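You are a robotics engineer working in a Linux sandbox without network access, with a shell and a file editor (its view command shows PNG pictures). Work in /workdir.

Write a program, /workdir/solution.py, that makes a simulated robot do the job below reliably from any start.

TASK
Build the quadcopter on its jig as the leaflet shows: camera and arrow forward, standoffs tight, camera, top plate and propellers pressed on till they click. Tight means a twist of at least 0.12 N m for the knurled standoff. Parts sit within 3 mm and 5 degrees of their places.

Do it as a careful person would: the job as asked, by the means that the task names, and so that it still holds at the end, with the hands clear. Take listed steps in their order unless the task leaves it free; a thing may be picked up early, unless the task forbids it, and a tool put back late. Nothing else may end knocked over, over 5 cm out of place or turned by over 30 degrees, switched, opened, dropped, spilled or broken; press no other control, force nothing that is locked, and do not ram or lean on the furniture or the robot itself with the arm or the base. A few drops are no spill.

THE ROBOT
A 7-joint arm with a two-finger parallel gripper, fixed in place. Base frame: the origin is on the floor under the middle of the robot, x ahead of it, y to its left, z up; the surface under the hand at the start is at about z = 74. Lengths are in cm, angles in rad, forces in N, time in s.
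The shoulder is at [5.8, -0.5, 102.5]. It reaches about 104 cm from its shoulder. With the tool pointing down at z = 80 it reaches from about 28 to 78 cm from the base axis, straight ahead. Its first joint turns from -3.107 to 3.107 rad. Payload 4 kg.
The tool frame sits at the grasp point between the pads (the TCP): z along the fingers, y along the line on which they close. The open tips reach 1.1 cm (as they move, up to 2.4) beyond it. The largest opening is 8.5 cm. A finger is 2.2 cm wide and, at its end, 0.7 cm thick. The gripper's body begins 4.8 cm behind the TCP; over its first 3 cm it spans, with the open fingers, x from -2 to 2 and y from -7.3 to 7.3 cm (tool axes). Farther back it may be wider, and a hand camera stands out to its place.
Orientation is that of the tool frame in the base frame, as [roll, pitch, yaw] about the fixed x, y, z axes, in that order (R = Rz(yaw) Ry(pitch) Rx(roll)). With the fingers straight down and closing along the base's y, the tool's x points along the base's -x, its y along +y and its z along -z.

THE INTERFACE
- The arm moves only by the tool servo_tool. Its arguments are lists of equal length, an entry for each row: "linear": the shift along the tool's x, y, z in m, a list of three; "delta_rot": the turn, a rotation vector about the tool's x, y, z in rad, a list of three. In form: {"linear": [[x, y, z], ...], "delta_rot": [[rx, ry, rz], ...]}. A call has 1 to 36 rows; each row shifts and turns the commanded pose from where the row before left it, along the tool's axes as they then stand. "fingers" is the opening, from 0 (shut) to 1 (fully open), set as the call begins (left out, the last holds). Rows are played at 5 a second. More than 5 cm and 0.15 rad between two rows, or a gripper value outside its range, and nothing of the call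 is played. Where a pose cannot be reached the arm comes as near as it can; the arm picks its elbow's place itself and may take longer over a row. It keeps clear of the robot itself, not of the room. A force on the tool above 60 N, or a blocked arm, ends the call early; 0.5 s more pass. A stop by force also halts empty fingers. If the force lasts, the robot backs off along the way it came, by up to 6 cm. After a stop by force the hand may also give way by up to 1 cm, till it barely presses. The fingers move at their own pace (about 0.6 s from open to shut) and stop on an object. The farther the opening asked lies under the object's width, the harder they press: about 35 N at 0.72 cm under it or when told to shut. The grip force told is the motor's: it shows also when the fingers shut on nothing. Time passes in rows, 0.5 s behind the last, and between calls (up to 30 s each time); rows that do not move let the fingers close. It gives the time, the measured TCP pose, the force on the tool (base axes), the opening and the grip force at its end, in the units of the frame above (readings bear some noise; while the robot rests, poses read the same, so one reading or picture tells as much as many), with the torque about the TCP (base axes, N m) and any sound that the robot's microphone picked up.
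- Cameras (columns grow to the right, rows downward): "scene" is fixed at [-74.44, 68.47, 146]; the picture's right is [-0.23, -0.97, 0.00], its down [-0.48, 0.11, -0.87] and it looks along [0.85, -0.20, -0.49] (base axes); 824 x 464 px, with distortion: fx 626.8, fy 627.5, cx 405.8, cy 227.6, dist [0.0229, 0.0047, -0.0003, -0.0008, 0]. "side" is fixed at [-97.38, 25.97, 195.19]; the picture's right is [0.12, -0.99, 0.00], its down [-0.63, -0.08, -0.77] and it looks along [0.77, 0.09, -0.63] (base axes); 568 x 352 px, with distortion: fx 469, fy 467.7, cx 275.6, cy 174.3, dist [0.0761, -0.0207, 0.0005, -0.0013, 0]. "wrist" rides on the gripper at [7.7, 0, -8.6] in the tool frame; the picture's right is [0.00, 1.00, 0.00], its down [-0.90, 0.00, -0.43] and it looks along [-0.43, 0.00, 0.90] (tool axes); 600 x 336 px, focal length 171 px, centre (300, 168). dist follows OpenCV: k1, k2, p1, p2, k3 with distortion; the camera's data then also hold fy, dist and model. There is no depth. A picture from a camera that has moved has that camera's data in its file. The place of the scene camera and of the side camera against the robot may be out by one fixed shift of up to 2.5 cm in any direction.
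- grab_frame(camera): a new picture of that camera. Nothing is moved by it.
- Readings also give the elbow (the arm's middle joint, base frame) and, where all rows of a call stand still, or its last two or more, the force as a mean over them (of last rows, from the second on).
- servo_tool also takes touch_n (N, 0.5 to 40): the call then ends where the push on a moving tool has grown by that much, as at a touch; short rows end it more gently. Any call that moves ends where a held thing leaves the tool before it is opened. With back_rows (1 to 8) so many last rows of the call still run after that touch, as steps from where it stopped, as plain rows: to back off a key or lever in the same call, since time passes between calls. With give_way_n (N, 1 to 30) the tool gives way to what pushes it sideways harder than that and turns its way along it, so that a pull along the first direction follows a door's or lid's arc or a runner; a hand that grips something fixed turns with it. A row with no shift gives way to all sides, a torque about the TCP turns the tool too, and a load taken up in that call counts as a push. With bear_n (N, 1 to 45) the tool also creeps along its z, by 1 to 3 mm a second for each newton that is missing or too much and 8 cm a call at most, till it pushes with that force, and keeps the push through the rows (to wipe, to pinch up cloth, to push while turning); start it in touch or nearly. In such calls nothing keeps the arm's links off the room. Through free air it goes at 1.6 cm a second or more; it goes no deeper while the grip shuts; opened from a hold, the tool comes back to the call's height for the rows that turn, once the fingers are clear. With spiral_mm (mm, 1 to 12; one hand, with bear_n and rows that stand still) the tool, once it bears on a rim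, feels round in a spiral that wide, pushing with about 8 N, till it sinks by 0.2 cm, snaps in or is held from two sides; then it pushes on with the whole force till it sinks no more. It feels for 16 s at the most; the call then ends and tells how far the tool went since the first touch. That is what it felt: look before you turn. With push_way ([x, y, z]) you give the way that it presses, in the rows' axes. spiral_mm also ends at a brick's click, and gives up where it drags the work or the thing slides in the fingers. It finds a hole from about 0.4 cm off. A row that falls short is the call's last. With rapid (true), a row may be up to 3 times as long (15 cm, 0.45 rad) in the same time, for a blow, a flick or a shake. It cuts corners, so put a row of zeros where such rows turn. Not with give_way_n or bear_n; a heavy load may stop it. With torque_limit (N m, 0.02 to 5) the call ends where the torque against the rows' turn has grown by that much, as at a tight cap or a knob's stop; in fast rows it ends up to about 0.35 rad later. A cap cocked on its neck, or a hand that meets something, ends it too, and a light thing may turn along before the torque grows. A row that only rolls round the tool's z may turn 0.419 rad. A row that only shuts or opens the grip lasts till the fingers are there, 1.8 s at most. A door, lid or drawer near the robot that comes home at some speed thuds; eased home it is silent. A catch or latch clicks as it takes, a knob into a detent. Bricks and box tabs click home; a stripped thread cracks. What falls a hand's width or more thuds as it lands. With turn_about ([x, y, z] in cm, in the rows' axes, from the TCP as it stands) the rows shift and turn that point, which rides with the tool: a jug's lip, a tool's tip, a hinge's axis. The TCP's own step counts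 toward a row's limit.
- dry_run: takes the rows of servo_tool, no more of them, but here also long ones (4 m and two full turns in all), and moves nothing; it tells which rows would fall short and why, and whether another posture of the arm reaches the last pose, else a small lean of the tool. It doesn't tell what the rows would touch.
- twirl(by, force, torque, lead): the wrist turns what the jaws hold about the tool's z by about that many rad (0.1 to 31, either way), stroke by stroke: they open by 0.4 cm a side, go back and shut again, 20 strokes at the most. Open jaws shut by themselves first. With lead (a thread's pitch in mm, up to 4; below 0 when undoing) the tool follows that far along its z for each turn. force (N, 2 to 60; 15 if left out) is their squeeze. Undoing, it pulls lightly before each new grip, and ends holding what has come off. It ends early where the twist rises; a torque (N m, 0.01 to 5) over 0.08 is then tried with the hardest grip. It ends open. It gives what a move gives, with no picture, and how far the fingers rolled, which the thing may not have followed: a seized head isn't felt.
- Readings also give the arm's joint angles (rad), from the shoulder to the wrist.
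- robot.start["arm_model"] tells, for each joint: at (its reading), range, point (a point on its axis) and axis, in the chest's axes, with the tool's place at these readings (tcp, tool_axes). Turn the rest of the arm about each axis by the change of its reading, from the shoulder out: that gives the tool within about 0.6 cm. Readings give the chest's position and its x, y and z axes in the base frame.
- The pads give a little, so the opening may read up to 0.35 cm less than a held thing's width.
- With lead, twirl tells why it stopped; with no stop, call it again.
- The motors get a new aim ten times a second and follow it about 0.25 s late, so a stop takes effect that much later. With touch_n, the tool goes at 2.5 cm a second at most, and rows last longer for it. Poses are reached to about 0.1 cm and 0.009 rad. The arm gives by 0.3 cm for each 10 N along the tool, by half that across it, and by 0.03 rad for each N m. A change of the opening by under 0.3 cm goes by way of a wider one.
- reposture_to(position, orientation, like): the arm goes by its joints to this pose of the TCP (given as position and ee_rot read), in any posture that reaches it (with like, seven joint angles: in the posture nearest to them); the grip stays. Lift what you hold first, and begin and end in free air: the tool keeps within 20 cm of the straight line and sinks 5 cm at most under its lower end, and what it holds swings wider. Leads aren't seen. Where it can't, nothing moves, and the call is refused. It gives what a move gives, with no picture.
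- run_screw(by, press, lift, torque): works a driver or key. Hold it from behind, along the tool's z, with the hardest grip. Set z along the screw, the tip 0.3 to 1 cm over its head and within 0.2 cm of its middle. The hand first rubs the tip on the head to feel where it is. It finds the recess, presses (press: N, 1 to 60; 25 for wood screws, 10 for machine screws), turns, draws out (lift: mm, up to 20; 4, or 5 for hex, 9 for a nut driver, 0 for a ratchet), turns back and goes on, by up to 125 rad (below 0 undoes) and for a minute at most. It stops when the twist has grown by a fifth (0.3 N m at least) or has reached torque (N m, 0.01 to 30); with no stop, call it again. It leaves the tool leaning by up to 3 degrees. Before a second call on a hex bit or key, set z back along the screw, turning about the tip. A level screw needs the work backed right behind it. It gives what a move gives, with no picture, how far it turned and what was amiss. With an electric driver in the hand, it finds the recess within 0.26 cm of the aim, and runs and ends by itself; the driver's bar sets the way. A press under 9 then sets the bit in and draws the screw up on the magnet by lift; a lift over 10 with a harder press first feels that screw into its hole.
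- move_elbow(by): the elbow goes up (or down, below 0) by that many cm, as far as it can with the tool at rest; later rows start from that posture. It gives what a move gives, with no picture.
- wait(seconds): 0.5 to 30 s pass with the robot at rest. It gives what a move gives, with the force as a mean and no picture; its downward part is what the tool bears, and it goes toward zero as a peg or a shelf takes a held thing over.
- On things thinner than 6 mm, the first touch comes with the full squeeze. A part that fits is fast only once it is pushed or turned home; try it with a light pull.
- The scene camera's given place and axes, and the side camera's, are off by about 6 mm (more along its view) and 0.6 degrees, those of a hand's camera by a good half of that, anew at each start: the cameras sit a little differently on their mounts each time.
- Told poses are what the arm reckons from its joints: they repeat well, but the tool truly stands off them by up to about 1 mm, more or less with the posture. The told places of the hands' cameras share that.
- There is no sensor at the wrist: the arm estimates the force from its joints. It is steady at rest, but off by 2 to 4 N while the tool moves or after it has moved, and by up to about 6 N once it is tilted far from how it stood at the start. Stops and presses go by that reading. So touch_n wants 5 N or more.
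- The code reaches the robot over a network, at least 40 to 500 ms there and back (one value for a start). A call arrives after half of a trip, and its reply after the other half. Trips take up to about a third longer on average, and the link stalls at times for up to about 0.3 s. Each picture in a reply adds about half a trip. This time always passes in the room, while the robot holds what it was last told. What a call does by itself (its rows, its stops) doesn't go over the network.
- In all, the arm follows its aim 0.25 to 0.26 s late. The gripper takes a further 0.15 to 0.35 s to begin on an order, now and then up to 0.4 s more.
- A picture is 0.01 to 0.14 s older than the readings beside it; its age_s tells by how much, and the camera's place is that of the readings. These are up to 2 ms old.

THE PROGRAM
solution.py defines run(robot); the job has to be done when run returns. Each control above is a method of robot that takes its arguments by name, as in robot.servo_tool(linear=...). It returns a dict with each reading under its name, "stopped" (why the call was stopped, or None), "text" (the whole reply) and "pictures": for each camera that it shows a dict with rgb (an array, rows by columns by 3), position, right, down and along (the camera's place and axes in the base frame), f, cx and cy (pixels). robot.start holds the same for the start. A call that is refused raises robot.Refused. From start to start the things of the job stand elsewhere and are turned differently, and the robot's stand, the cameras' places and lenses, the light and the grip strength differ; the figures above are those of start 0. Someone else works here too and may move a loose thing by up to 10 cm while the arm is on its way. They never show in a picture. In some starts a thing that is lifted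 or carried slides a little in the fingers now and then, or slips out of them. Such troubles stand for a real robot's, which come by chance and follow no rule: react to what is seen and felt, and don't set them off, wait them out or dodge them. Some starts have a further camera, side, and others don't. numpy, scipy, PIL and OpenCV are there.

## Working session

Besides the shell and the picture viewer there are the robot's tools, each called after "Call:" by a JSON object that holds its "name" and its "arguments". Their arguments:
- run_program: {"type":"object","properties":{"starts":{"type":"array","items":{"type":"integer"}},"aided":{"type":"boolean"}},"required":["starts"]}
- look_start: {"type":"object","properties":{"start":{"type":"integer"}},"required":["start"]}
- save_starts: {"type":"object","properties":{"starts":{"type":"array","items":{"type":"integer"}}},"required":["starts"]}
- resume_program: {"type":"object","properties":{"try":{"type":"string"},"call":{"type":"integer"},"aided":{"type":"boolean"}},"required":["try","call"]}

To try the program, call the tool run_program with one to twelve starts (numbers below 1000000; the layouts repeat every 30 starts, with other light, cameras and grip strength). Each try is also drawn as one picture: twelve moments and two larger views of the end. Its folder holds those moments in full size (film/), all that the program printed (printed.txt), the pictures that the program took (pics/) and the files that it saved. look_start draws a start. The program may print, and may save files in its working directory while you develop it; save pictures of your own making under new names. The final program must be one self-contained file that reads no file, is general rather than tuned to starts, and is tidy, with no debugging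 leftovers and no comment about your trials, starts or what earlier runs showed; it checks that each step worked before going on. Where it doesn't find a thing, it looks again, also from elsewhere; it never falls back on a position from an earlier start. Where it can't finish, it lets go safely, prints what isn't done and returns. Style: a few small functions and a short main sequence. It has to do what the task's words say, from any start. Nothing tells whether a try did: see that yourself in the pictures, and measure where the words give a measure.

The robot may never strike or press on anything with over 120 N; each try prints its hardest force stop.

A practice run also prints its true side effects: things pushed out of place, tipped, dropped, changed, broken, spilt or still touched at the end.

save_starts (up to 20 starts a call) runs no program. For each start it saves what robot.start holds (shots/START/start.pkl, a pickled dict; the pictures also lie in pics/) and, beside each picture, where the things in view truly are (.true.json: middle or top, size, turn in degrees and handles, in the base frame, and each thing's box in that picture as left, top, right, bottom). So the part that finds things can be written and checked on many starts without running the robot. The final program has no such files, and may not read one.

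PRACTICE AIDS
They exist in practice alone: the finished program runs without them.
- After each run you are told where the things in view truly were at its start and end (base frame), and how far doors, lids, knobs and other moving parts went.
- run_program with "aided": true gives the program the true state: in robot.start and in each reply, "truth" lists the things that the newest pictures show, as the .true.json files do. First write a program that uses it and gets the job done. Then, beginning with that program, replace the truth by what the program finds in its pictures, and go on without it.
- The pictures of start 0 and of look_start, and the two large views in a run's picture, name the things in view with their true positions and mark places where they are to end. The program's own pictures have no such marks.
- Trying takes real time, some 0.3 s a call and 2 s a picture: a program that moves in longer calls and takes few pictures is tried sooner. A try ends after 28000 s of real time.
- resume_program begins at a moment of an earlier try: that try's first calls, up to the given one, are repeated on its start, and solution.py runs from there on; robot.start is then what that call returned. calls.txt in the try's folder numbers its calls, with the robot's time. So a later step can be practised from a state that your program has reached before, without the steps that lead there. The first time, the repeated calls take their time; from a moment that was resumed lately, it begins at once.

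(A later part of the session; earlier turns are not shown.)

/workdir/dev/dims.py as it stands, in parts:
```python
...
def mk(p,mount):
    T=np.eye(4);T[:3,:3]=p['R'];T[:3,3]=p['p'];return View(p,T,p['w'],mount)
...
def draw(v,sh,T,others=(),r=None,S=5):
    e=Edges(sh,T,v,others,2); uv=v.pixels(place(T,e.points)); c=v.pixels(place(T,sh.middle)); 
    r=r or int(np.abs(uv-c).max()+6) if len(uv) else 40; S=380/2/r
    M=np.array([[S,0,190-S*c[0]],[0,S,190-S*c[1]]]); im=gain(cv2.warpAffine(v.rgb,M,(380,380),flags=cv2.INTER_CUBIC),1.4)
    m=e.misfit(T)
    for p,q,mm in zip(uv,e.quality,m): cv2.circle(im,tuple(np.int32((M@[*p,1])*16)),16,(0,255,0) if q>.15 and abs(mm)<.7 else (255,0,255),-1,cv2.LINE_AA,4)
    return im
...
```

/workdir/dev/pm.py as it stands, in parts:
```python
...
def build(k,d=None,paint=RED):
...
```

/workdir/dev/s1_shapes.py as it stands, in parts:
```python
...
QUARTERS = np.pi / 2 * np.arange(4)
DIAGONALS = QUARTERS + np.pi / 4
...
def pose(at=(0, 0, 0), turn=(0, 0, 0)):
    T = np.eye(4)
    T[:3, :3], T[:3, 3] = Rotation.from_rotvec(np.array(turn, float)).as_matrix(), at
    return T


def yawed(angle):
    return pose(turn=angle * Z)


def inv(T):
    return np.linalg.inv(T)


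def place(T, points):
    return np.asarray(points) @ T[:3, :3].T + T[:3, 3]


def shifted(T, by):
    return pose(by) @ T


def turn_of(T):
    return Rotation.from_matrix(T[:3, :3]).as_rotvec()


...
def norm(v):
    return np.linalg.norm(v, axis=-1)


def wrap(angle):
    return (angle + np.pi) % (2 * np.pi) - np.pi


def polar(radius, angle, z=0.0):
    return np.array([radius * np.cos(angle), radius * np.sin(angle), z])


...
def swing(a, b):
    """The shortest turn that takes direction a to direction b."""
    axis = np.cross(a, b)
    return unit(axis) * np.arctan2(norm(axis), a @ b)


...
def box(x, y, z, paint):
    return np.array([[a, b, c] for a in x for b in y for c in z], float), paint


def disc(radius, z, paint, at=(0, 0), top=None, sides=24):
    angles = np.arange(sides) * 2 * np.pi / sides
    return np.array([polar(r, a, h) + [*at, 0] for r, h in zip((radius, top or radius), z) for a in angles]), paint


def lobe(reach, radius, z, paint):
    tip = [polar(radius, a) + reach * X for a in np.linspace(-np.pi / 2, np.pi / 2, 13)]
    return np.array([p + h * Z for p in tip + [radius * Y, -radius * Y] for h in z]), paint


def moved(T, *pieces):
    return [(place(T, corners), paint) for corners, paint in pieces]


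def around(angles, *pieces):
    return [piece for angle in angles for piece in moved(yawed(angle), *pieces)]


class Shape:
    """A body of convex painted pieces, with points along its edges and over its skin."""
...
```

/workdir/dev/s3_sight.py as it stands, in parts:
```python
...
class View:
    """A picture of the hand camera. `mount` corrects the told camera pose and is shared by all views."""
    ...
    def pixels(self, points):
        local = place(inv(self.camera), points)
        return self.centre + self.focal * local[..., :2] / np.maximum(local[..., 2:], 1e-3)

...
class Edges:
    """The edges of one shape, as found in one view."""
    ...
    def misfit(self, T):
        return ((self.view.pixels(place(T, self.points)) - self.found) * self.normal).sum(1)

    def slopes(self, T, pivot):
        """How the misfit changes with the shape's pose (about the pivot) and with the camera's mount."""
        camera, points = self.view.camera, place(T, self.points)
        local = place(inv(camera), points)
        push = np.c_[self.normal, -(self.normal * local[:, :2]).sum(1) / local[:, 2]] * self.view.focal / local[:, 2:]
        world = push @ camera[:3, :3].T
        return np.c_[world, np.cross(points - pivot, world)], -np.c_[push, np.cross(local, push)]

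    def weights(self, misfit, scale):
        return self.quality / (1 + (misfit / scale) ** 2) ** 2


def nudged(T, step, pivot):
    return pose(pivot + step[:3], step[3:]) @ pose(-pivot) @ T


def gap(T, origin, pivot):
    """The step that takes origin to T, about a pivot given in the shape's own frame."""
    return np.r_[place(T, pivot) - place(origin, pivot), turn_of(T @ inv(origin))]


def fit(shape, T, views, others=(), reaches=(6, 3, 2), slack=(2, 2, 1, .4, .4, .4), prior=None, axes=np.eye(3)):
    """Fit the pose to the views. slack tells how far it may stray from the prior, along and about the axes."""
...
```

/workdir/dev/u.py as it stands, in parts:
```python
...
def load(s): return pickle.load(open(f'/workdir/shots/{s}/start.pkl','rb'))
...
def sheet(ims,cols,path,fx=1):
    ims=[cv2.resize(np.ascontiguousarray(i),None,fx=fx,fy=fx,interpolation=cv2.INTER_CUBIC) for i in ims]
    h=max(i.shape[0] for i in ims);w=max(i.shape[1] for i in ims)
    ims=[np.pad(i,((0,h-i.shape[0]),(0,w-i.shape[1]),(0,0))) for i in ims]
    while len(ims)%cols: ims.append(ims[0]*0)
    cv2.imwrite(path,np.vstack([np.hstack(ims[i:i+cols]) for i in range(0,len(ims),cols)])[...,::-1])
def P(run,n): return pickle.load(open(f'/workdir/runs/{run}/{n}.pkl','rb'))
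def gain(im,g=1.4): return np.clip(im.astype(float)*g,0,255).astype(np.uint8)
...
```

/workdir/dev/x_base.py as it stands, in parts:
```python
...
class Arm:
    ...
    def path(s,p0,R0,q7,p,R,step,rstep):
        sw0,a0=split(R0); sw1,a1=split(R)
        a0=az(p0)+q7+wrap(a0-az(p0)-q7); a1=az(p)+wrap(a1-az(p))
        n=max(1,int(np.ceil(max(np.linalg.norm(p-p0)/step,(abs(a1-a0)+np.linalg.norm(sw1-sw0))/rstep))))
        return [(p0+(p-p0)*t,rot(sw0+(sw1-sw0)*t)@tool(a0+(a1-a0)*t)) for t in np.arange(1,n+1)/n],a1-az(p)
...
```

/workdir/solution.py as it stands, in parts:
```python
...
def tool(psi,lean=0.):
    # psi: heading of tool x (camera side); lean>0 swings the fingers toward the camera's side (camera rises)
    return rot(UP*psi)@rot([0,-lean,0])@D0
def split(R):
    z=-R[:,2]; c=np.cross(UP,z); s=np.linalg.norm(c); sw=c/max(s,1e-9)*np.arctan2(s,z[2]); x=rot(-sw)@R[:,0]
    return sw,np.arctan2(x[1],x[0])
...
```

```bash
cd /workdir; head -c 9500 runs/007_start22/printed.txt | sed 's/stopped in row \([0-9]*\): the force on the tool changed[^[]*got/TOUCH\1/' 
```

```text
elbow | None 1.0 [25.9, 36.98, 104.55] [-3.14, 0.0, -3.141] [0.0, 0.6, -0.4] 8.53 0.2 [ 1.06  0.28 -0.02  1.53  0.    1.34  2.06]
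time_s: 1.0
position: [25.9, 36.98, 104.55]
ee_rot: [-3.14, 0.0, -3.141]
contact_force: [0.0, 0.6, -0.4]
ft_torque: [-0.11, 0.04, 0.03]
gripper_width: 8.53
grip_force: 0.2
joint angles: [1.061, 0.278, -0.017, 1.531, 0.005, 1.335, 2.063]
elbow: [12.11, 9.82, 142.91]
out of reach, approached as far as the arm can: row 1
chest position: [-0.0, -0.0, 102.47]
chest axes: [[1.0, 0.0, 0.0], [0.0, 1.0, 0.0], [0.0, 0.0, 1.0]]
{'stopped': None, 'text': 'would fall short: row 2 (row 2: joint 4 at its end (1 is at the shoulder); short by 12.8 cm and 0.0 rad; no clear posture reaches the last pose from here)', 'would fall short': 'row 2 (row 2: joint 4 at its end (1 is at the shoulder); short by 12.8 cm and 0.0 rad; no clear posture reaches the last pose from here)', 'truth': [{'name': 'studded bottom plate', 'centre': [39.3, 52.4, 77.0], 'size': [9.0, 9.0, 4.9], 'yaw': -137.0, 'tilt': 0, 'foot_top_z': [74.6, 79.5]}, {'name': 'red motor arm', 'centre': [37.2, 36.2, 76.2], 'size': [14.3, 3.2, 3.2], 'yaw': -47.0, 'tilt': 0, 'foot_top_z': [74.6, 77.8]}, {'name': 'blue motor arm', 'centre': [25.3, 42.9, 76.2], 'size': [14.3, 3.2, 3.2], 'yaw': -119.0, 'tilt': 0, 'foot_top_z': [74.6, 77.8]}, {'name': 'red motor arm', 'centre': [2.2, 67.7, 76.1], 'size': [14.3, 3.2, 3.2], 'yaw': 153.0, 'tilt': 4, 'foot_top_z': [74.0, 78.2]}, {'name': 'blue motor arm', 'centre': [14.5, 76.6, 76.4], 'size': [14.3, 3.2, 3.2], 'yaw': 138.0, 'tilt': 6, 'foot_top_z': [74.0, 78.7]}, {'name': 'clamp plate', 'centre': [62.1, 1.1, 75.1], 'size': [9.0, 11.5, 2.2], 'yaw': 37.0, 'tilt': 0, 'foot_top_z': [74.0, 76.2]}, {'name': 'blue speed controller board', 'centre': [43.9, 25.0, 75.6], 'size': [3.7, 4.5, 0.8], 'yaw': -45.0, 'tilt': 0, 'foot_top_z': [75.2, 76.0]}, {'name': 'green flight controller board', 'centre': [49.0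, 31.5, 74.4], 'size': [3.7, 3.7, 0.8], 'yaw': -68.0, 'tilt': 0, 'foot_top_z': [74.0, 74.8]}, {'name': 'knurled standoff', 'centre': [24.9, 52.9, 75.6], 'size': [1.6, 1.6, 3.2], 'yaw': 120.0, 'tilt': 0, 'foot_top_z': [74.0, 77.2]}, {'name': 'knurled standoff', 'centre': [-5.4, 66.3, 75.6], 'size': [1.6, 1.6, 3.2], 'yaw': -139.0, 'tilt': 0, 'foot_top_z': [74.0, 77.2]}, {'name': 'knurled standoff', 'centre': [28.6, 77.9, 75.6], 'size': [1.6, 1.6, 3.2], 'yaw': -111.0, 'tilt': 0, 'foot_top_z': [74.0, 77.2]}, {'name': 'knurled standoff', 'centre': [15.5, 60.4, 76.1], 'size': [1.6, 1.6, 3.2], 'yaw': -121.0, 'tilt': 0, 'foot_top_z': [74.5, 77.7]}, {'name': 'orange nose camera', 'centre': [77.7, 21.4, 75.1], 'size': [1.9, 3.1, 2.2], 'yaw': 67.0, 'tilt': 0, 'foot_top_z': [74.0, 76.2]}, {'name': 'antenna top plate', 'centre': [60.6, 14.7, 74.9], 'size': [8.6, 8.6, 1.8], 'yaw': -83.0, 'tilt': 0, 'foot_top_z': [74.0, 75.7]}, {'name': 'red propeller', 'centre': [-3.1, 58.0, 74.8], 'size': [12.7, 1.8, 1.7], 'yaw': -40.0, 'tilt': 0, 'foot_top_z': [74.0, 75.7]}, {'name': 'blue propeller', 'centre': [27.7, 29.6, 75.0], 'size': [12.7, 1.8, 1.7], 'yaw': 65.0, 'tilt': 13, 'foot_top_z': [73.9, 76.2]}]}
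{'stopped': None, 'text': 'every row is in reach', 'every row is in reach': '', 'truth': [{'name': 'studded bottom plate', 'centre': [39.3, 52.4, 77.0], 'size': [9.0, 9.0, 4.9], 'yaw': -137.0, 'tilt': 0, 'foot_top_z': [74.6, 79.5]}, {'name': 'red motor arm', 'centre': [37.2, 36.2, 76.2], 'size': [14.3, 3.2, 3.2], 'yaw': -47.0, 'tilt': 0, 'foot_top_z': [74.6, 77.8]}, {'name': 'blue motor arm', 'centre': [25.3, 42.9, 76.2], 'size': [14.3, 3.2, 3.2], 'yaw': -119.0, 'tilt': 0, 'foot_top_z': [74.6, 77.8]}, {'name': 'red motor arm', 'centre': [2.2, 67.7, 76.1], 'size': [14.3, 3.2, 3.2], 'yaw': 153.0, 'tilt': 4, 'foot_top_z': [74.0, 78.2]}, {'name': 'blue motor arm', 'centre': [14.5, 76.6, 76.4], 'size': [14.3, 3.2, 3.2], 'yaw': 138.0, 'tilt': 6, 'foot_top_z': [74.0, 78.7]}, {'name': 'clamp plate', 'centre': [62.1, 1.1, 75.1], 'size': [9.0, 11.5, 2.2], 'yaw': 37.0, 'tilt': 0, 'foot_top_z': [74.0, 76.2]}, {'name': 'blue speed controller board', 'centre': [43.9, 25.0, 75.6], 'size': [3.7, 4.5, 0.8], 'yaw': -45.0, 'tilt': 0, 'foot_top_z': [75.2, 76.0]}, {'name': 'green flight controller board', 'centre': [49.0, 31.5, 74.4], 'size': [3.7, 3.7, 0.8], 'yaw': -68.0, 'tilt': 0, 'foot_top_z': [74.0, 74.8]}, {'name': 'knurled standoff', 'centre': [24.9, 52.9, 75.6], 'size': [1.6, 1.6, 3.2], 'yaw': 120.0, 'tilt': 0, 'foot_top_z': [74.0, 77.2]}, {'name': 'knurled standoff', 'centre': [-5.4, 66.3, 75.6], 'size': [1.6, 1.6, 3.2], 'yaw': -139.0, 'tilt': 0, 'foot_top_z': [74.0, 77.2]}, {'name': 'knurled standoff', 'centre': [28.6, 77.9, 75.6], 'size': [1.6, 1.6, 3.2], 'yaw': -111.0, 'tilt': 0, 'foot_top_z': [74.0, 77.2]}, {'name': 'knurled standoff', 'centre': [15.5, 60.4, 76.1], 'size': [1.6, 1.6, 3.2], 'yaw': -121.0, 'tilt': 0, 'foot_top_z': [74.5, 77.7]}, {'name': 'orange nose camera', 'centre':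 [77.7, 21.4, 75.1], 'size': [1.9, 3.1, 2.2], 'yaw': 67.0, 'tilt': 0, 'foot_top_z': [74.0, 76.2]}, {'name': 'antenna top plate', 'centre': [60.6, 14.7, 74.9], 'size': [8.6, 8.6, 1.8], 'yaw': -83.0, 'tilt': 0, 'foot_top_z': [74.0, 75.7]}, {'name': 'red propeller', 'centre': [-3.1, 58.0, 74.8], 'size': [12.7, 1.8, 1.7], 'yaw': -40.0, 'tilt': 0, 'foot_top_z': [74.0, 75.7]}, {'name': 'blue propeller', 'centre': [27.7, 29.6, 75.0], 'size': [12.7, 1.8, 1.7], 'yaw': 65.0, 'tilt': 13, 'foot_top_z': [73.9, 76.2]}]}
{'stopped': None, 'text': 'would fall short: row 1 (row 1: joint 6, 7 at its end (1 is at the shoulder); short by 0.2 cm and 0.925 rad; another posture of the arm reaches the last pose)', 'would fall short': 'row 1 (row 1: joint 6, 7 at its end (1 is at the shoulder); short by 0.2 cm and 0.925 rad; another posture of the arm reaches the last pose)', 'truth': [{'name': 'studded bottom plate', 'centre': [39.3, 52.4, 77.0], 'size': [9.0, 9.0, 4.9], 'yaw': -137.0, 'tilt': 0, 'foot_top_z': [74.6, 79.5]}, {'name': 'red motor arm', 'centre': [37.2, 36.2, 76.2], 'size': [14.3, 3.2, 3.2], 'yaw': -47.0, 'tilt': 0, 'foot_top_z': [74.6, 77.8]}, {'name': 'blue motor arm', 'centre': [25.3, 42.9, 76.2], 'size': [14.3, 3.2, 3.2], 'yaw': -119.0, 'tilt': 0, 'foot_top_z': [74.6, 77.8]}, {'name': 'red motor arm', 'centre': [2.2, 67.7, 76.1], 'size': [14.3, 3.2, 3.2], 'yaw': 153.0, 'tilt': 4, 'foot_top_z': [74.0, 78.2]}, {'name': 'blue motor arm', 'centre': [14.5, 76.6, 76.4], 'size': [14.3, 3.2, 3.2], 'yaw': 138.0, 'tilt': 6, 'foot_top_z': [74.0, 78.7]}, {'name': 'clamp plate', 'centre': [62.1, 1.1, 75.1], 'size': [9.0, 11.5, 2.2], 'yaw': 37.0, 'tilt': 0, 'foot_top_z': [74.0, 76.2]}, {'name': 'blue speed controller board', 'centre': [43.9, 25.0, 75.6], 'size': [3.7, 4.5, 0.8], 'yaw': -45.0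, 'tilt': 0, 'foot_top_z': [75.2, 76.0]}, {'name': 'green flight controller board', 'centre': [49.0, 31.5, 74.4], 'size': [3.7, 3.7, 0.8], 'yaw': -68.0, 'tilt': 0, 'foot_top_z': [74.0, 74.8]}, {'name': 'knurled standoff', 'centre': [24.9, 52.9, 75.6], 'size': [1.6, 1.6, 3.2], 'yaw': 120.0, 'tilt': 0, 'foot_top_z': [74.0, 77.2]}, {'name': 'knurled standoff', 'centre': [-5.4, 66.3, 75.6], 'size': [1.6, 1.6, 3.2], 'yaw': -139.0, 'tilt': 0, 'foot_top_z': [74.0, 77.2]}, {'name': 'knurled standoff', 'centre': [28.6, 77.9, 75.6], 'size': [1.6, 1.6, 3.2], 'yaw': -111.0, 'tilt': 0, 'foot_top_z': [74.0, 77.2]}, {'name': 'knurled standoff', 'centre': [15.5, 60.4, 76.1], 'size': [1.6, 1.6, 3.2], 'yaw': -121.0, 'tilt': 0, 'foot_top_z': [74.5, 77.7]}, {'name': 'orange nose camera', 'centre': [77.7, 21.4, 75.1], 'size': [1.9, 3.1, 2.2], 'yaw': 67.0, 'tilt': 0, 'foot_top_z': [74.0, 76.2]}, {'name': 'antenna top plate', 'centre': [60.6, 14.7, 74.9], 'size': [8.6, 8.6, 1.8], 'yaw': -83.0, 'tilt': 0, 'foot_top_z': [74.0, 75.7]}, {'name': 'red propeller', 'centre': [-3.1, 58.0, 74.8], 'size': [12.7, 1.8, 1.7], 'yaw': -40.0, 'tilt': 0, 'foot_top_z': [74.0, 75.7]}, {'name': 'blue propeller', 'centre': [27.7, 29.6, 75.0], 'size': [12.7, 1.8, 1.7], 'yaw': 65.0, 'tilt': 13, 'foot_top_z': [73.9, 76.2]}]}
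err [-0.022 -0.123  0.1  ] [-0.0069  0.0021 -0.0021] | None 9.7 [36.47, 41.51, 88.1] [3.14, -0.007, -1.642] [-0.7, 1.1, 1.1] 8.53 0.1 [ 1.48  0.81  0.97  1.52 -0.7   1.19 -2.02]
err [0.023 0.009 0.03 ] [ 0.0033 -0.0012  0.0002] | None 12.9 [35.13, 44.92, 90.03] [-3.138, -0.349, -0.641] [0.2, -1.7, -0.3] 8.53 0.0 [ 1.65  0.84  0.89  1.38 -0.3   1.17 -1.48]
err [ 0.017  0.031 -0.09 ] [ 0.0034 -0.0025 -0.0028] | None 15.4 [41.79, 39.98, 85.91] [-3.137, 0.4, -0.641] [-0.5, 0.7, 0.3] 8.53 0.1 [ 0.9   0.83  0.52  1.39 -0.77  1.29 -0.81]
err [-0.044 -0.031  0.06 ] [0.0021 0.0029 0.0029] | None 19.8 [38.92, 47.06, 92.06] [-3.138, 0.0, 0.963] [-0.9, 0.7, -0.2] 8.53 0.0 [ 1.12  0.74  0.32  1.21 -0.23  1.24  0.17]
err [ 0.061 -0.03  -0.03 ] [-0.0041 -0.0024  0.0035] | None 21.7 [39.9, 48.31, 85.97] [3.137, 0.352, 0.962] [-0.3, 0.3, -0.1] 8.53 0.0 [ 1.03  1.16  0.3   0.56 -0.24  1.8   0.09]
err [-0.052  0.075  0.03 ] [ 0.0023  0.0009 -0.0004] | None 26.1 [31.24, 47.36, 86.03] [3.14, 0.398, 2.559] [0.0, -1.7, 0.2] 8.53 0.1 [1.37 0.79 0.14 1.38 0.32 1.11 1.13]
err [-0.067  0.08   0.06 ] [-0.0004 -0.0033 -0.0006] | None 28.5 [38.17, 42.8, 90.06] [3.14, -0.347, 2.56] [-1.6, 1.6, -0.8] 8.53 0.1 [ 0.61  0.73 -0.22  1.35 -0.21  1.15  1.87]
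err [ 0.077 -0.049 -0.03 ] [-0.0003  0.0021  0.0021] | None 31.8 [34.76, 42.85, 87.97] [3.141, -0.002, -2.721] [-0.2, 0.0, 0.1] 8.53 0.1 [ 0.79  0.67 -0.31  1.49  0.22  1.01  2.4 ]
err [ 0.023 -0.029 -0.04 ] [-0.0009 -
```

```bash
cd /workdir; tail -c +9500 runs/007_start22/printed.txt | grep -v '^!!' | sed 's/stopped in row \([0-9]*\): the force on the tool changed[^[]*got/TOUCH\1/' | cut -c1-150 | sed 's/\[ *[-0-9.]* *[-0-9.]* *[-0-9.]* *[-0-9.]* *[-0-9.]* *[-0-9.]* *[-0-9.]* *\]$//' | head -42
```

```text
-0.0015 -0.0056] | None 34.1 [29.06, 40.36, 85.96] [-3.14, 0.501, -2.728] [0.7, 0.5, 0.5] 8.53 0.2 
again [-0.04  0.03  0.04] [ 0.005  -0.0036  0.001 ] | None 40.4 [44.96, 5.03, 80.04] [3.138, -0.005, 1.571] [-1.5, 0.2, 0.6] 8.53 0.1 [ 0.33  0.58  0.
again [ 0.06 -0.03 -0.02] [-0.004   0.0016  0.002 ] | None 41.4 [45.06, 4.97, 79.98] [-3.14, 0.004, 1.572] [-0.9, -0.2, 0.8] 8.53 0.0 [ 0.34  0.59  0.
again [-0.02  0.02 -0.06] [ 0.005  -0.0036 -0.008 ] | None 42.4 [44.98, 5.02, 79.94] [3.138, -0.005, 1.562] [-1.2, 0.2, 1.1] 8.53 0.0 [ 0.34  0.58  0.
small [0.03, 0, 0] [-0.01  0.    0.02] | None 43.4 [45.0, 5.02, 79.96] [-3.14, 0.003, 1.573] [-0.3, 0.7, -0.3] 8.53 0.0 [ 0.34  0.59  0.3   2.02 -0.3 
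small [0, 0.05, 0] [ 0.04  0.06 -0.03] | None 44.4 [45.04, 5.13, 79.93] [-3.14, 0.003, 1.573] [-0.9, 1.2, 0.0] 8.53 0.0 [ 0.35  0.59  0.3   2.02 -0.3 
small [-0.1, 0, 0] [-0.02  0.01  0.02] | None 45.4 [44.92, 5.14, 79.95] [3.138, -0.005, 1.571] [-1.1, 0.7, -0.9] 8.53 0.1 [ 0.34  0.58  0.29  2.03 -0.
w 1 | None 50.5 [58.01, 25.03, 77.18] [3.14, 0.003, 1.571] [-2.0, 1.2, 0.1] 8.53 0.0 
touch | TOUCH23 56.4 [58.0, 25.01, 75.42] [3.133, -0.002, 1.569] [-0.4, 0.7, 1.9] 8.53 0.2 
time_s: 56.4
position: [58.0, 25.01, 75.42]
ee_rot: [3.133, -0.002, 1.569]
contact_force: [-0.4, 0.7, 1.9]
ft_torque: [0.15, -0.19, 0.06]
gripper_width: 8.53
grip_force: 0.2
joint angles: [0.614, 0.951, 0.312, 1.368, -0.332, 0.862, 1.358]
elbow: [34.4, 19.3, 126.72]
joints allow a turn about the tool's z of: [4.887, -2.618]
chest position: [-0.0, -0.0, 102.47]
chest axes: [[1.0, 0.0, 0.0], [0.0, 1.0, 0.0], [0.0, 0.0, 1.0]]
TOUCH23
wait | None 57.7 [57.98, 25.01, 75.44] [3.136, -0.005, 1.568] [-1.3, 1.9, 2.8] 8.53 0.0 
push | None 58.6 [58.04, 25.02, 75.41] [3.134, 0.002, 1.567] [-1.7, 1.6, 3.8] 8.55 0.5 
push | None 59.6 [58.13, 24.99, 75.42] [-3.139, 0.0, 1.572] [-1.5, -0.5, 4.7] 8.55 1.5 
push | None 60.6 [58.21, 24.96, 75.36] [3.14, 0.0, 1.573] [0.1, -0.5, 5.8] 8.61 2.6 
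w 0.75 | None 63.5 [57.8, 25.05, 76.74] [-3.131, 0.0, 1.571] [-0.7, 0.5, 0.8] 6.45 0.0 
touch | TOUCH13 67.3 [57.91, 25.04, 76.11] [3.135, -0.004, 1.571] [-1.4, 1.1, 1.2] 6.45 0.1 
wait | None 68.6 [57.9, 25.05, 76.15] [-3.14, 0.0, 1.569] [-2.3, 1.1, 3.4] 6.45 0.1 
push | None 69.6 [57.95, 25.05, 76.12] [3.14, -0.002, 1.568] [-1.6, 0.6, 5.6] 6.47 1.0 
push | None 70.5 [57.98, 25.06, 76.09] [3.137, -0.004, 1.571] [-0.6, 1.6, 5.7] 6.47 1.5 
push | None 71.5 [58.08, 25.09, 76.08] [3.14, 0.005, 1.567] [0.7, -0.5, 7.1] 6.53 2.2 
w 0.5 | None 74.4 [57.75, 24.96, 76.76] [-3.133, 0.0, 1.572] [0.0, 0.3, 0.5] 4.24 0.0 
touch | TOUCH8 77.2 [57.77, 24.95, 76.44] [-3.133, 0.0, 1.572] [-2.6, -0.1, 1.4] 4.21 0.0 
wait | None 78.5 [57.81, 24.94, 76.44] [-3.133, 0.0, 1.572] [-2.5, 0.2, 1.1] 4.21 0.0 
push | None 79.5 [57.84, 24.95, 76.43] [3.14, 0.003, 1.573] [-1.8, 0.8, 2.7] 4.24 0.1 
push | None 80.4 [57.87, 24.97, 76.41] [-3.142, -0.003, 1.564] [-0.6, -0.9, 4.2] 4.24 0.8 
push | None 81.4 [57.91, 24.95, 76.38] [3.133, -0.007, 1.571] [-0.6, -1.0, 5.3] 4.29 0.3 
w 0.25 | None 84.3 [57.88, 25.03, 76.79] [-3.134, 0.003, 1.571] [-0.9, 1.3, 0.0] 2.16 0.0 
touch | TOUCH9 87.3 [57.99, 25.05, 76.31] [-3.134, 0.003, 1.571] [-1.3, 2.0, 1.1] 2.16 0.1 
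wait | None 88.6 [57.99, 25.05, 76.31] [-3.134, 0.003, 1.571] [-1.0, 1.7, 0.9] 2.16 0.0 
push | None 89.5 [58.02, 25.06, 76.3] [3.139, 0.007, 1.571] [-1.7, 1.4, 3.8] 2.16 0.1 
```

```bash
cd /workdir/dev
cat > /tmp/c.py <<'E'
import sys; sys.path.insert(0,'/workdir/dev')
from dims import *
D0,T,m0=pickle.load(open('/workdir/dev/dims.pkl','rb')); D.update(D0); mount[:]=m0
VJ=[mk(P('007_start22',f'j{i}'),mount) for i in range(9)]
OT=[(Shape(build(j),.5),T[j]) for j in('bot','arm')]
J=T['jig']
for hz,pz_ in[(2.42,2.7)]:
  for it in range(8):
    sh=Shape(build('jig'),.15); H=np.eye(12)*[1,1,1,1e4,1e4,1,1,1,1,100,100,100]; g=np.zeros(12); ms=[]
    for v in VJ:
        e=Edges(sh,J,v,OT,[8,6,4,3,2,2,2,2][it]); m=e.misfit(J); Jm=np.hstack(e.slopes(J,J[:3,3])); w=e.weights(m,[8,5,3,2,1,1,1,1][it]); H+=(Jm.T*w)@Jm; g+=(Jm.T*w)@m; ms.append(np.median(abs(m[e.quality>.2])))
    s=-np.linalg.solve(H,g); J=nudged(J,s[:6],J[:3,3]); mount[:]=mount@pose(s[6:9],s[9:])
  print(J[:3,3].round(3),turn_of(J).round(4),mount[:3,3].round(3),turn_of(mount).round(4),np.round(ms,2)); print(np.sqrt(np.diag(np.linalg.inv(H))).round(4))
for v in VJ:
    T2,_=fit(sh,J,[v],OT,(2,2),(1,1,1,1e-4,1e-4,.1)); print((gap(T2,J,sh.middle)[[0,1,2,5]]*[10,10,10,57]).round(1),end=' ')
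L=[draw(v,sh,J,OT) for v in VJ[:5]]
F=[P('007_start22',f'f{w}') for w in(100,75,50,25,0)]
for p in F:
    v=mk(p,mount); hs,TT=v.hand; im=cv2.resize(gain(v.rgb,2),None,fx=2,fy=2,interpolation=cv2.INTER_CUBIC)
    for q in v.pixels(place(TT,hs.corners)): cv2.circle(im,tuple(np.int32(q*2+.5)),2,(255,0,0),-1)
    L.append(im[292:672,410:790] if p['w']<5 else im[292:672,600:980])
sheet(L,5,'/tmp/a.png'); np.save('/tmp/m7.npy',mount)
E
python3 /tmp/c.py
```

```text
[36.643 43.775 74.075] [-6.0000e-04 -1.5000e-03 -2.3562e+00] [-0.246  0.371 -0.546] [0.0075 0.0034 0.0017] [0.12 0.11 0.2  0.14 0.11 0.12 0.11 0.12 0.14]
[0.0056 0.0058 0.022  0.0012 0.0011 0.0034 0.0481 0.0339 0.0186 0.0011
 0.002  0.0029]
[ 0.1 -0.   0.1  0. ] [ 0.2  0.3  0.2 -0. ] [-0.4 -0.2 -0.3 -0. ] [ 0.1 -0.2  0.1  0. ] [-0.1  0.  -0.1 -0. ] [-0.1  0.   0.  -0. ] [-0.   0.1 -0.2  0.1] [-0.   0.1  0.1  0.1] [-0.1 -0.1  0.3 -0. ] 
```

View /tmp/a.png

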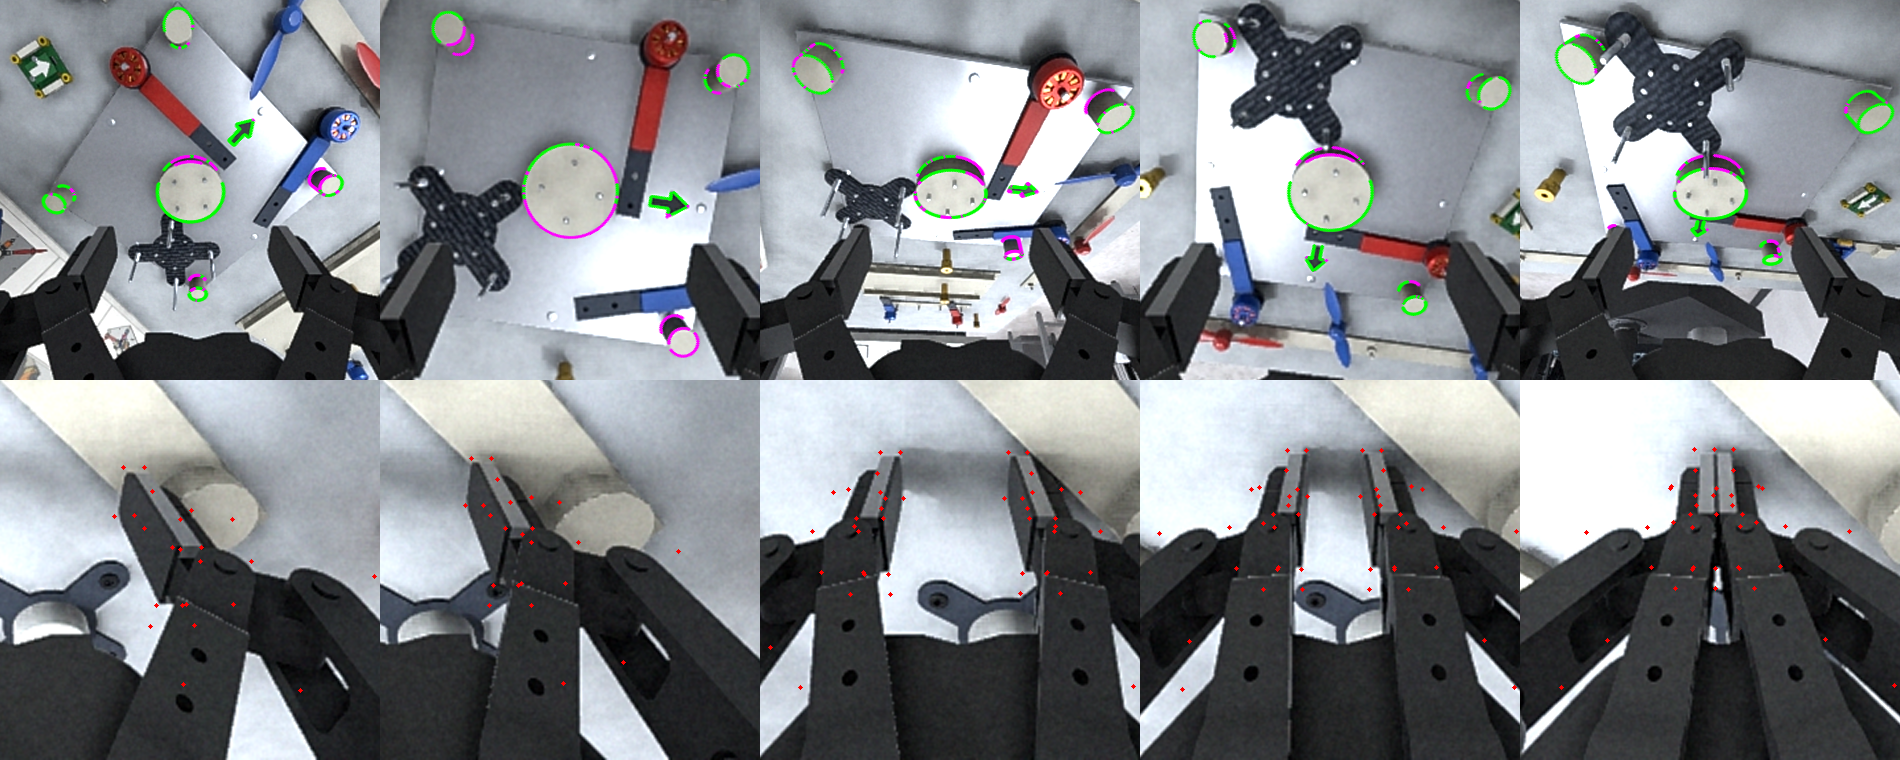

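```bash
cd /workdir/dev; cat > s2_parts.py <<'E'


# ---------------------------------------------------------------- the kit
# A part's frame lies in the middle of its underside, x forward. An arm's lies in the middle of the airframe.

def arrow(tail, neck, point, shaft, head, z, paint):
    tip = np.array([[x, y, h] for x, y in ((neck, head), (neck, -head), (point, 0)) for h in z])
    return [box((tail, neck), (-shaft, shaft), z, paint), (tip, paint)]


def plate(radius, lobes, thick):
    return [disc(radius, (0, thick), DARK, sides=36), *around(DIAGONALS, lobe(4.5, lobes, (0, thick), DARK))]


def pins(angles, reach, radius, z):
    return around(angles, disc(radius, z, STEEL, (reach, 0), sides=6))


def jig_pieces():
    return [disc(3.39, (.6, 2.5), BEIGE, sides=48), *around(DIAGONALS, disc(1.09, (.6, 2.78), BEIGE, (14, 0))),
            *arrow(6.3, 7.8, 9.27, .37, 1.05, (.6, .63), DARK)]


def clamp_pieces():
    cradle = around([0, np.pi], box((-1, 1), (1, 1.3), (.2, 1.1), GOLD), box((1, 1.3), (-1, 1), (.2, .6), GOLD))
    return [*plate(2.92, 1.31, .2), box((0, 6.97), (-1.42, 1.42), (0, .2), DARK), *moved(pose(5.6 * X), *cradle),
            *pins(DIAGONALS, 2.157, .14, (.2, 2.2))]


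def arm_pieces(paint):
    motor = [disc(1.6, (0, .4), DARK), disc(1.25, (.4, .9), DARK), disc(1.41, (.9, 2.05), paint),
             disc(1.41, (2.05, 2.4), paint, top=1.05), disc(.25, (2.4, 3.2), STEEL, sides=6)]
    return [box((1.37, 13), (-.9, .9), (0, .5), DARK), box((6.5, 12.5), (-.91, .91), (.02, .73), paint),
            *moved(pose(14 * X), *motor)]


def camera_pieces():
    body = [box((-.96, .96), (-.89, .89), (0, 2.04), ORANGE)]
    return body + moved(pose(1.28 * Z, np.pi / 2 * Y), disc(.61, (.96, 2.08), DARK))


def board_pieces(paint, sleeves, rails):
    return [box((-1.85, 1.85), (-1.85, 1.85), (.15, .34), paint),
            *around(QUARTERS, disc(.355, (0, .75), sleeves, (1.52, 1.52), sides=12)),
            *around([0, np.pi], box((-1.05, 1.05), (1.35, 1.85), (.15, .77), rails))]


def controller_pieces():
    capacitor = moved(pose((-2.27, 0, .41), np.pi / 2 * X), disc(.4, (-.78, .78), GOLD, sides=12))
    return [*board_pieces(BLUE, BLUE, BLUE), *capacitor]


def flight_pieces():
    return [*board_pieces(GREEN, GOLD, WHITE), box((-1.1, 1.1), (-.78, .78), (.34, .77), GREEN),
            *arrow(-1.02, 0, 1.02, .28, .74, (.77, .8), WHITE)]


def propeller_pieces(paint):
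    hand = 1 if paint == RED else -1
    ribs = [np.array([[x, side * half, .48 + side * hand * rise + skin] for side in (-1, 1) for skin in (-.04, .04)])
            for x, half, rise in ((.85, .39, .16), (2.7, .79, .25), (4.5, .66, .15), (5.7, .46, .08), (6.35, .13, .02))]
    blade = [(np.vstack(pair), paint) for pair in zip(ribs, ribs[1:])]
    return [disc(.9, (0, 1.27), paint), disc(.9, (1.27, 1.75), paint, top=.49), *around([0, np.pi], *blade)]


def reach_of_tips(width):
    """How far the fingertips stand beyond the TCP at this opening."""
    return np.sqrt(5.75 ** 2 - (width / 2 - 0.56) ** 2) - 3.38


@lru_cache(64)
def hand_shape(width):
    y, z = width / 2, reach_of_tips(width)

    def slab(half, *section):
        return np.array([[x, *corner] for x in (-half, half) for corner in section]), DARK

    finger = [slab(1.1, (y, z), (y + .7, z), (y + .7, z - 3.8), (y, z - 3.8)),
              slab(.75, (y + .7, z - .7), (y + 1.3, z - 1.3), (y + 1.6, z - 3.8), (y + .7, z - 3.8)),
              slab(1.4, (y + .1, z - 3.8), (y + 1.6, z - 3.8), (y + 3.2, z - 5.4), (6.6, -9.5), (.5, -9.5), (.5, -8))]
    body = [box((-3.1, 3.1), (-2, 2), (-9, -6.9), DARK), disc(4.4, (-31, -9), DARK, sides=12)]
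    return Shape(around([0, np.pi], *finger) + body, 2.0)
E
sed -i '1i from functools import lru_cache\n' s1_shapes.py
cat > s4_hand.py <<'E'


# ---------------------------------------------------------------- the arm

SHOULDER = np.array([6, 0, 102.5])
UPPER_ARM, FOREARM, WRIST = 42.1, 31.4, 30.95
DOWN = pose(turn=np.pi * X)


def bearing(T):
    """The direction in which the arm stretches out for this pose of the tool."""
    wrist = place(T, -WRIST * Z) - SHOULDER
    return np.arctan2(wrist[1], wrist[0])


def lean_and_heading(T):
    lean = swing(Z, -T[:3, 2])
    ahead = pose(turn=-lean) @ T[:, 0]
    return lean, np.arctan2(ahead[1], ahead[0])


def tool_pose(at, heading, lean=(0, 0, 0)):
    return pose(at, lean) @ yawed(heading) @ DOWN


def between(A, B, step=4.5, turn=0.14):
    """Poses from A to B. The hand turns the way that keeps the last joint off its stop."""
    (lean_a, heading_a), (lean_b, heading_b) = lean_and_heading(A), lean_and_heading(B)
    heading_a, heading_b = (bearing(T) + wrap(h - bearing(T)) for T, h in ((A, heading_a), (B, heading_b)))
    if abs(wrap(heading_b - heading_a)) < 0.1 and norm((B - A)[:3, 3]) < 10:
        heading_b = heading_a + wrap(heading_b - heading_a)
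    angle = abs(heading_b - heading_a) + norm(lean_b - lean_a)
    count = int(max(norm((B - A)[:3, 3]) / step, angle / turn)) + 1
    return [tool_pose((A + t * (B - A))[:3, 3], heading_a + t * (heading_b - heading_a), lean_a + t * (lean_b - lean_a))
            for t in np.arange(1, count + 1) / count]


class Hand:
    """The robot. `tool` is the measured pose of the TCP, `aim` the commanded one."""

    def __init__(self, robot):
        self.robot, self.mount = robot, np.eye(4)
        self.read(robot.start)
        self.aim = self.tool

    def read(self, reply):
        self.tool = pose(reply["position"], Rotation.from_euler("xyz", reply["ee_rot"]).as_rotvec())
        self.width, self.force = reply["gripper_width"], np.array(reply["contact_force"])
        self.joints, self.text, self.stopped = np.array(reply["joint angles"]), reply["text"], reply["stopped"]

    def rows(self, poses):
        steps = [inv(A) @ B for A, B in zip([self.aim, *poses], poses)]
        return dict(linear=[(S[:3, 3] / 100).tolist() for S in steps], delta_rot=[turn_of(S).tolist() for S in steps])

    def play(self, poses, **options):
        """Move through the poses. Tells whether all of them were played."""
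        for first in range(0, len(poses), 36):
            chunk = poses[first:first + 36]
            self.read(self.robot.servo_tool(**self.rows(chunk), **options))
            if self.stopped or "out of reach" in self.text:
                self.aim = self.tool
                return False
            self.aim = chunk[-1]
        return True

    def go(self, *goals, step=4.5, **options):
        poses = [T for A, B in zip([self.aim, *goals], goals) for T in between(A, B, step)]
        done = self.play(poses, **options)
        if "touch_n" not in options and "bear_n" not in options:
            self.sync()
        return done

    def sync(self):
        """In free air the tool follows its aim, so a lasting difference is an error of the aim."""
        off = gap(self.tool, self.aim, np.zeros(3))
        share = 1 if norm(off[:3]) > 0.2 or norm(off[3:]) > 0.02 else 0.25
        self.aim = nudged(self.aim, share * off, self.aim[:3, 3])

    def open(self, width, rows=1):
        self.play([self.aim] * rows, fingers=float(np.clip(width / 8.5, 0, 1)))

    def look(self):
        return View(self.robot.grab_frame(camera="wrist")["pictures"]["wrist"], self.tool, self.width, self.mount)
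E
cat > x2.py <<'E'

import pickle, os, time
STATE='/workdir/dev/state22.pkl'
def say(h,t):
    extra=[l for l in h.text.split('\n') if not l.startswith(('time_s','position','ee_rot','contact_f','ft_t','gripper_w','grip_f','joint','elbow','chest'))]
    print('  ',t,'F',h.force,'w',h.width,' / '.join(extra).replace('the force on the tool changed by as much as was asked; the commanded pose now lies on the row\'s line, as far along as the tool got','TOUCH')[:260])
def fm(g): return str(np.r_[g[:3]*10,np.degrees(g[3:])].round(1))
N=[0]
def look(h,name):
    o=h.robot.grab_frame(camera='wrist'); v=View(o['pictures']['wrist'],h.tool,h.width,h.mount); N[0]+=1
    pickle.dump((o['pictures']['wrist'],h.tool,h.width,h.mount.copy()),open(f'v{N[0]:03d}_{name}.pkl','wb')); v.truth=o.get('truth'); return v
SH=dict(bot=Shape(plate(2.9,1.3,.27)+pins(DIAGONALS,4.5,.2,(.27,4.9))),red=Shape(arm_pieces(RED)),blue=Shape(arm_pieces(BLUE)),clamp=Shape(clamp_pieces()),
  so=Shape([disc(.59,(0,1.82),GOLD),disc(.8,(1.82,3.18),GOLD)],.12),cam=Shape(camera_pieces(),.12),esc=Shape(controller_pieces(),.15),fc=Shape(flight_pieces(),.15),
  top=Shape(plate(2.61,1.11,.2)+[disc(2,(.2,1.48),WHITE,sides=36)]),pr=Shape(propeller_pieces(RED)),pb=Shape(propeller_pieces(BLUE)))
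JIG=Shape(jig_pieces(),.25)
def pz(c,yaw,off=0): return pose(c,np.radians(yaw)*Z)@pose((off,0,0))
D=DIAGONALS
# kind, seed, seat, grip(x,width,tip), headings, entry height, press
STEPS=[('bot',pz((39.3,52.4,74.6),-137),pose(2.5*Z),(0,5.8,-.1),QUARTERS,.6,0),
 ('red',pz((37.2,36.2,74.6),-47,-8.48),pose(2.78*Z,D[3]*Z),(7.8,1.8,.05),[0,np.pi],4.6,0),
 ('blue',pz((25.3,42.9,74.6),-119,-8.48),pose(2.78*Z,D[0]*Z),(7.8,1.8,.05),[0,np.pi],4.6,0),
 ('red',pz((2.2,67.7,74.5),153,-8.48),pose(2.78*Z,D[1]*Z),(7.8,1.8,.05),[0,np.pi],4.6,0),
 ('clamp',pz((62.1,1.1,74),-53,-1.25),pose(3.28*Z),(0,5.8,-.1),[np.pi],4.1,0),
 ('so',pz((24.9,52.9,74),0),pose(polar(4.5,D[0],3.48)),(0,1.6,2.05),None,3.9,0),
 ('so',pz((15.5,60.4,74.5),0),pose(polar(4.5,D[1],3.48)),(0,1.6,2.05),None,3.9,0),
 ('esc',pz((43.9,25,75.2),-135,.4),pose(3.48*Z),(0,3.7,.1),[np.pi],2,0),
 ('fc',pz((49,31.5,74),-158),pose(4.28*Z),(0,3.7,.1),[np.pi],1.2,0),
 ('top',pz((60.6,14.7,74),-83),pose(6.68*Z),(0,4,.35),QUARTERS,.7,25),
 ('pr',pz((-3.1,58,74),-40),pose(polar(14,D[3],5.18),D[3]*Z),(0,1.8,.1),[0,np.pi],.8,25),
 ('pb',pz((27.7,29.6,74.2),65),pose(polar(14,D[0],5.18),D[0]*Z),(0,1.8,.1),[0,np.pi],.8,25)]
def roll(T): return abs(wrap(lean_and_heading(T)[1]-bearing(T)))
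def high(T,z): T=T.copy(); T[2,3]=max(z,T[2,3]); return T
def calibrate(h,J):
    A=bearing(J@DOWN); V=[]
    for hd,lean,z in[(2.4,-.5,86),(1.4,.35,90),(0,-.35,86),(-1.4,.35,90),(-2.4,-.45,86)]:
        T=tool_pose((0,0,0),A+hd)@pose(turn=lean*Y); c=place(T,[7.7,0,-8.6]); d=T[:3,:3]@[-.43,0,.9]
        h.go(shifted(T,J[:3,3]+2*Z+d*(z+c[2]-76)/d[2]-c)); V.append(look(h,'jig'))
    for r in(10,8,6,4,3,2,2):
        H=np.diag([1,1,1,1e4,1e4,1,1,1,1,100,100,100.]); g=np.zeros(12)
        for v in V:
            e=Edges(JIG,J,v,[],r); m=e.misfit(J); S=np.hstack(e.slopes(J,J[:3,3])); w=e.weights(m,r*.6); H+=(S.T*w)@S; g+=(S.T*w)@m
        s=-np.linalg.solve(H,g); J=nudged(J,s[:6],J[:3,3]); h.mount[:]=h.mount@pose(s[6:9],s[9:])
    print('jig',J[:3,3].round(2),turn_of(J).round(4),h.mount[:3,3].round(3),turn_of(h.mount).round(4)); return J
def run(robot):
    h=Hand(robot); J=calibrate(h,pz((36.64,43.77,74),-135)); built=[(JIG,J)]
    for k,T,seat,(gx,w,tip),heads,entry,press in STEPS:
        sh=SH[k]; S=J@seat; print(k,robot.wait(seconds=.5)['time_s'])
        Gs=[pose((gx,0,tip+reach_of_tips(w)),a*Z)@DOWN for a in(heads if heads is not None else np.arange(12)*np.pi/6)]
        G=min(Gs,key=lambda G:max(roll(T@G),roll(S@G))) if k not in('red','blue') else min(Gs,key=lambda G:(max(roll(T@G),roll(S@G))>2.9,G[0,0]))
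        up=pose(-6*Z); V=[]
        h.go(high(h.aim,91),high(T@G,91),shifted(T@G@up,T[:3,:3]@[0,5,0]),fingers=1); V.append(look(h,k+'_a'))
        h.go(T@G@up@pose(-2*X)); V.append(look(h,k+'_b'))
        T2,sup=fit(sh,T,V,built,(10,7,5,3,2),(1,1,1,.3,.3,.3 if k!='so' else .001)); print('   fit',fm(gap(T2,T,sh.middle)),round(sup,2)); T=T2
        h.go(T@G@pose(-2.5*Z),fingers=(w+.9)/8.5); h.go(T@G@pose(-.3*Z),step=.5,touch_n=8); h.go(T@G,step=.2,touch_n=10); say(h,'down '+fm(gap(h.tool,T@G,np.zeros(3))))
        h.open(0); say(h,'shut'); held=inv(G)
        hover=shifted(S@G,(entry+.7)*Z)
        h.go(high(h.aim,87.5),high(hover,87.5),hover); say(h,'hover'); v=look(h,k+'_h')
        P,sup=fit(sh,h.tool@held,[v],built,(6,4,3,2,2),(.3,.3,.3,.1,.1,.1 if k!='so' else .001)); print('   held',fm(gap(inv(h.tool)@P,held,sh.middle)),round(sup,2)); held=inv(h.tool)@P
        for s_,T_ in built[:2]:
            P2,sup=fit(s_,T_,[v],[(sh,P)]+[b for b in built if b[0] is not s_],(2,2),(.1,.1,.05,.002,.002,.02)); print('   base',fm(gap(P2,T_,s_.middle)),round(sup,2))
        goal=S@inv(held); h.go(shifted(goal,(entry+.3)*Z)); print('   at',fm(gap(h.tool@held,S,np.zeros(3))))
        ok=h.go(shifted(goal,-.12*Z),step=.25,touch_n=7); say(h,'in '+fm(gap(h.tool@held,S,np.zeros(3))))
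        if k!='so' and (h.tool@held)[2,3]-S[2,3]>.2 and not press:
            h.play([h.aim]*3,bear_n=10,spiral_mm=3); h.aim=h.tool; say(h,'spiral '+fm(gap(h.tool@held,S,np.zeros(3))))
        if press:
            h.play([h.aim]*10,bear_n=press); h.aim=shifted(h.tool,-.03*h.force[2]*Z); say(h,'press '+fm(gap(h.tool@held,S,np.zeros(3))))
        look(h,k+'_i')
        if k=='so':
            for i in range(4):
                o=robot.twirl(by=12,force=15,torque=.2,lead=.8); h.read(o); h.aim=h.tool; say(h,'twirl '+fm(gap(h.tool@held,S,np.zeros(3))))
                print('   ',[t['centre'] for t in look(h,'tw').truth if 'stand' in t['name'] and abs(t['centre'][0]-S[0,3])<1 and abs(t['centre'][1]-S[1,3])<1])
                if 'twist' in h.text or 'torque' in str(h.stopped): break
        else: h.open(w+.7)
        h.go(shifted(h.aim,6*Z)); v=look(h,k+'_z')
        P,sup=fit(sh,S,[v],built,(5,3,2),(.3,.3,.3,.1,.1,.1 if k!='so' else .001)); print('   end',fm(gap(P,S,sh.middle)),round(sup,2),[(t['centre'],t['yaw'],t.get('tilt')) for t in v.truth if norm(np.array(t['centre'])-place(S,sh.middle))<1.3])
        built.append((sh,S))
E
cat s1_shapes.py s2_parts.py s3_sight.py s4_hand.py x2.py > ../solution.py; cd ..; time python3 -c "exec(open('solution.py').read())"
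```

```text
real	0m1.020s
user	0m1.266s
sys	0m0.110s
```

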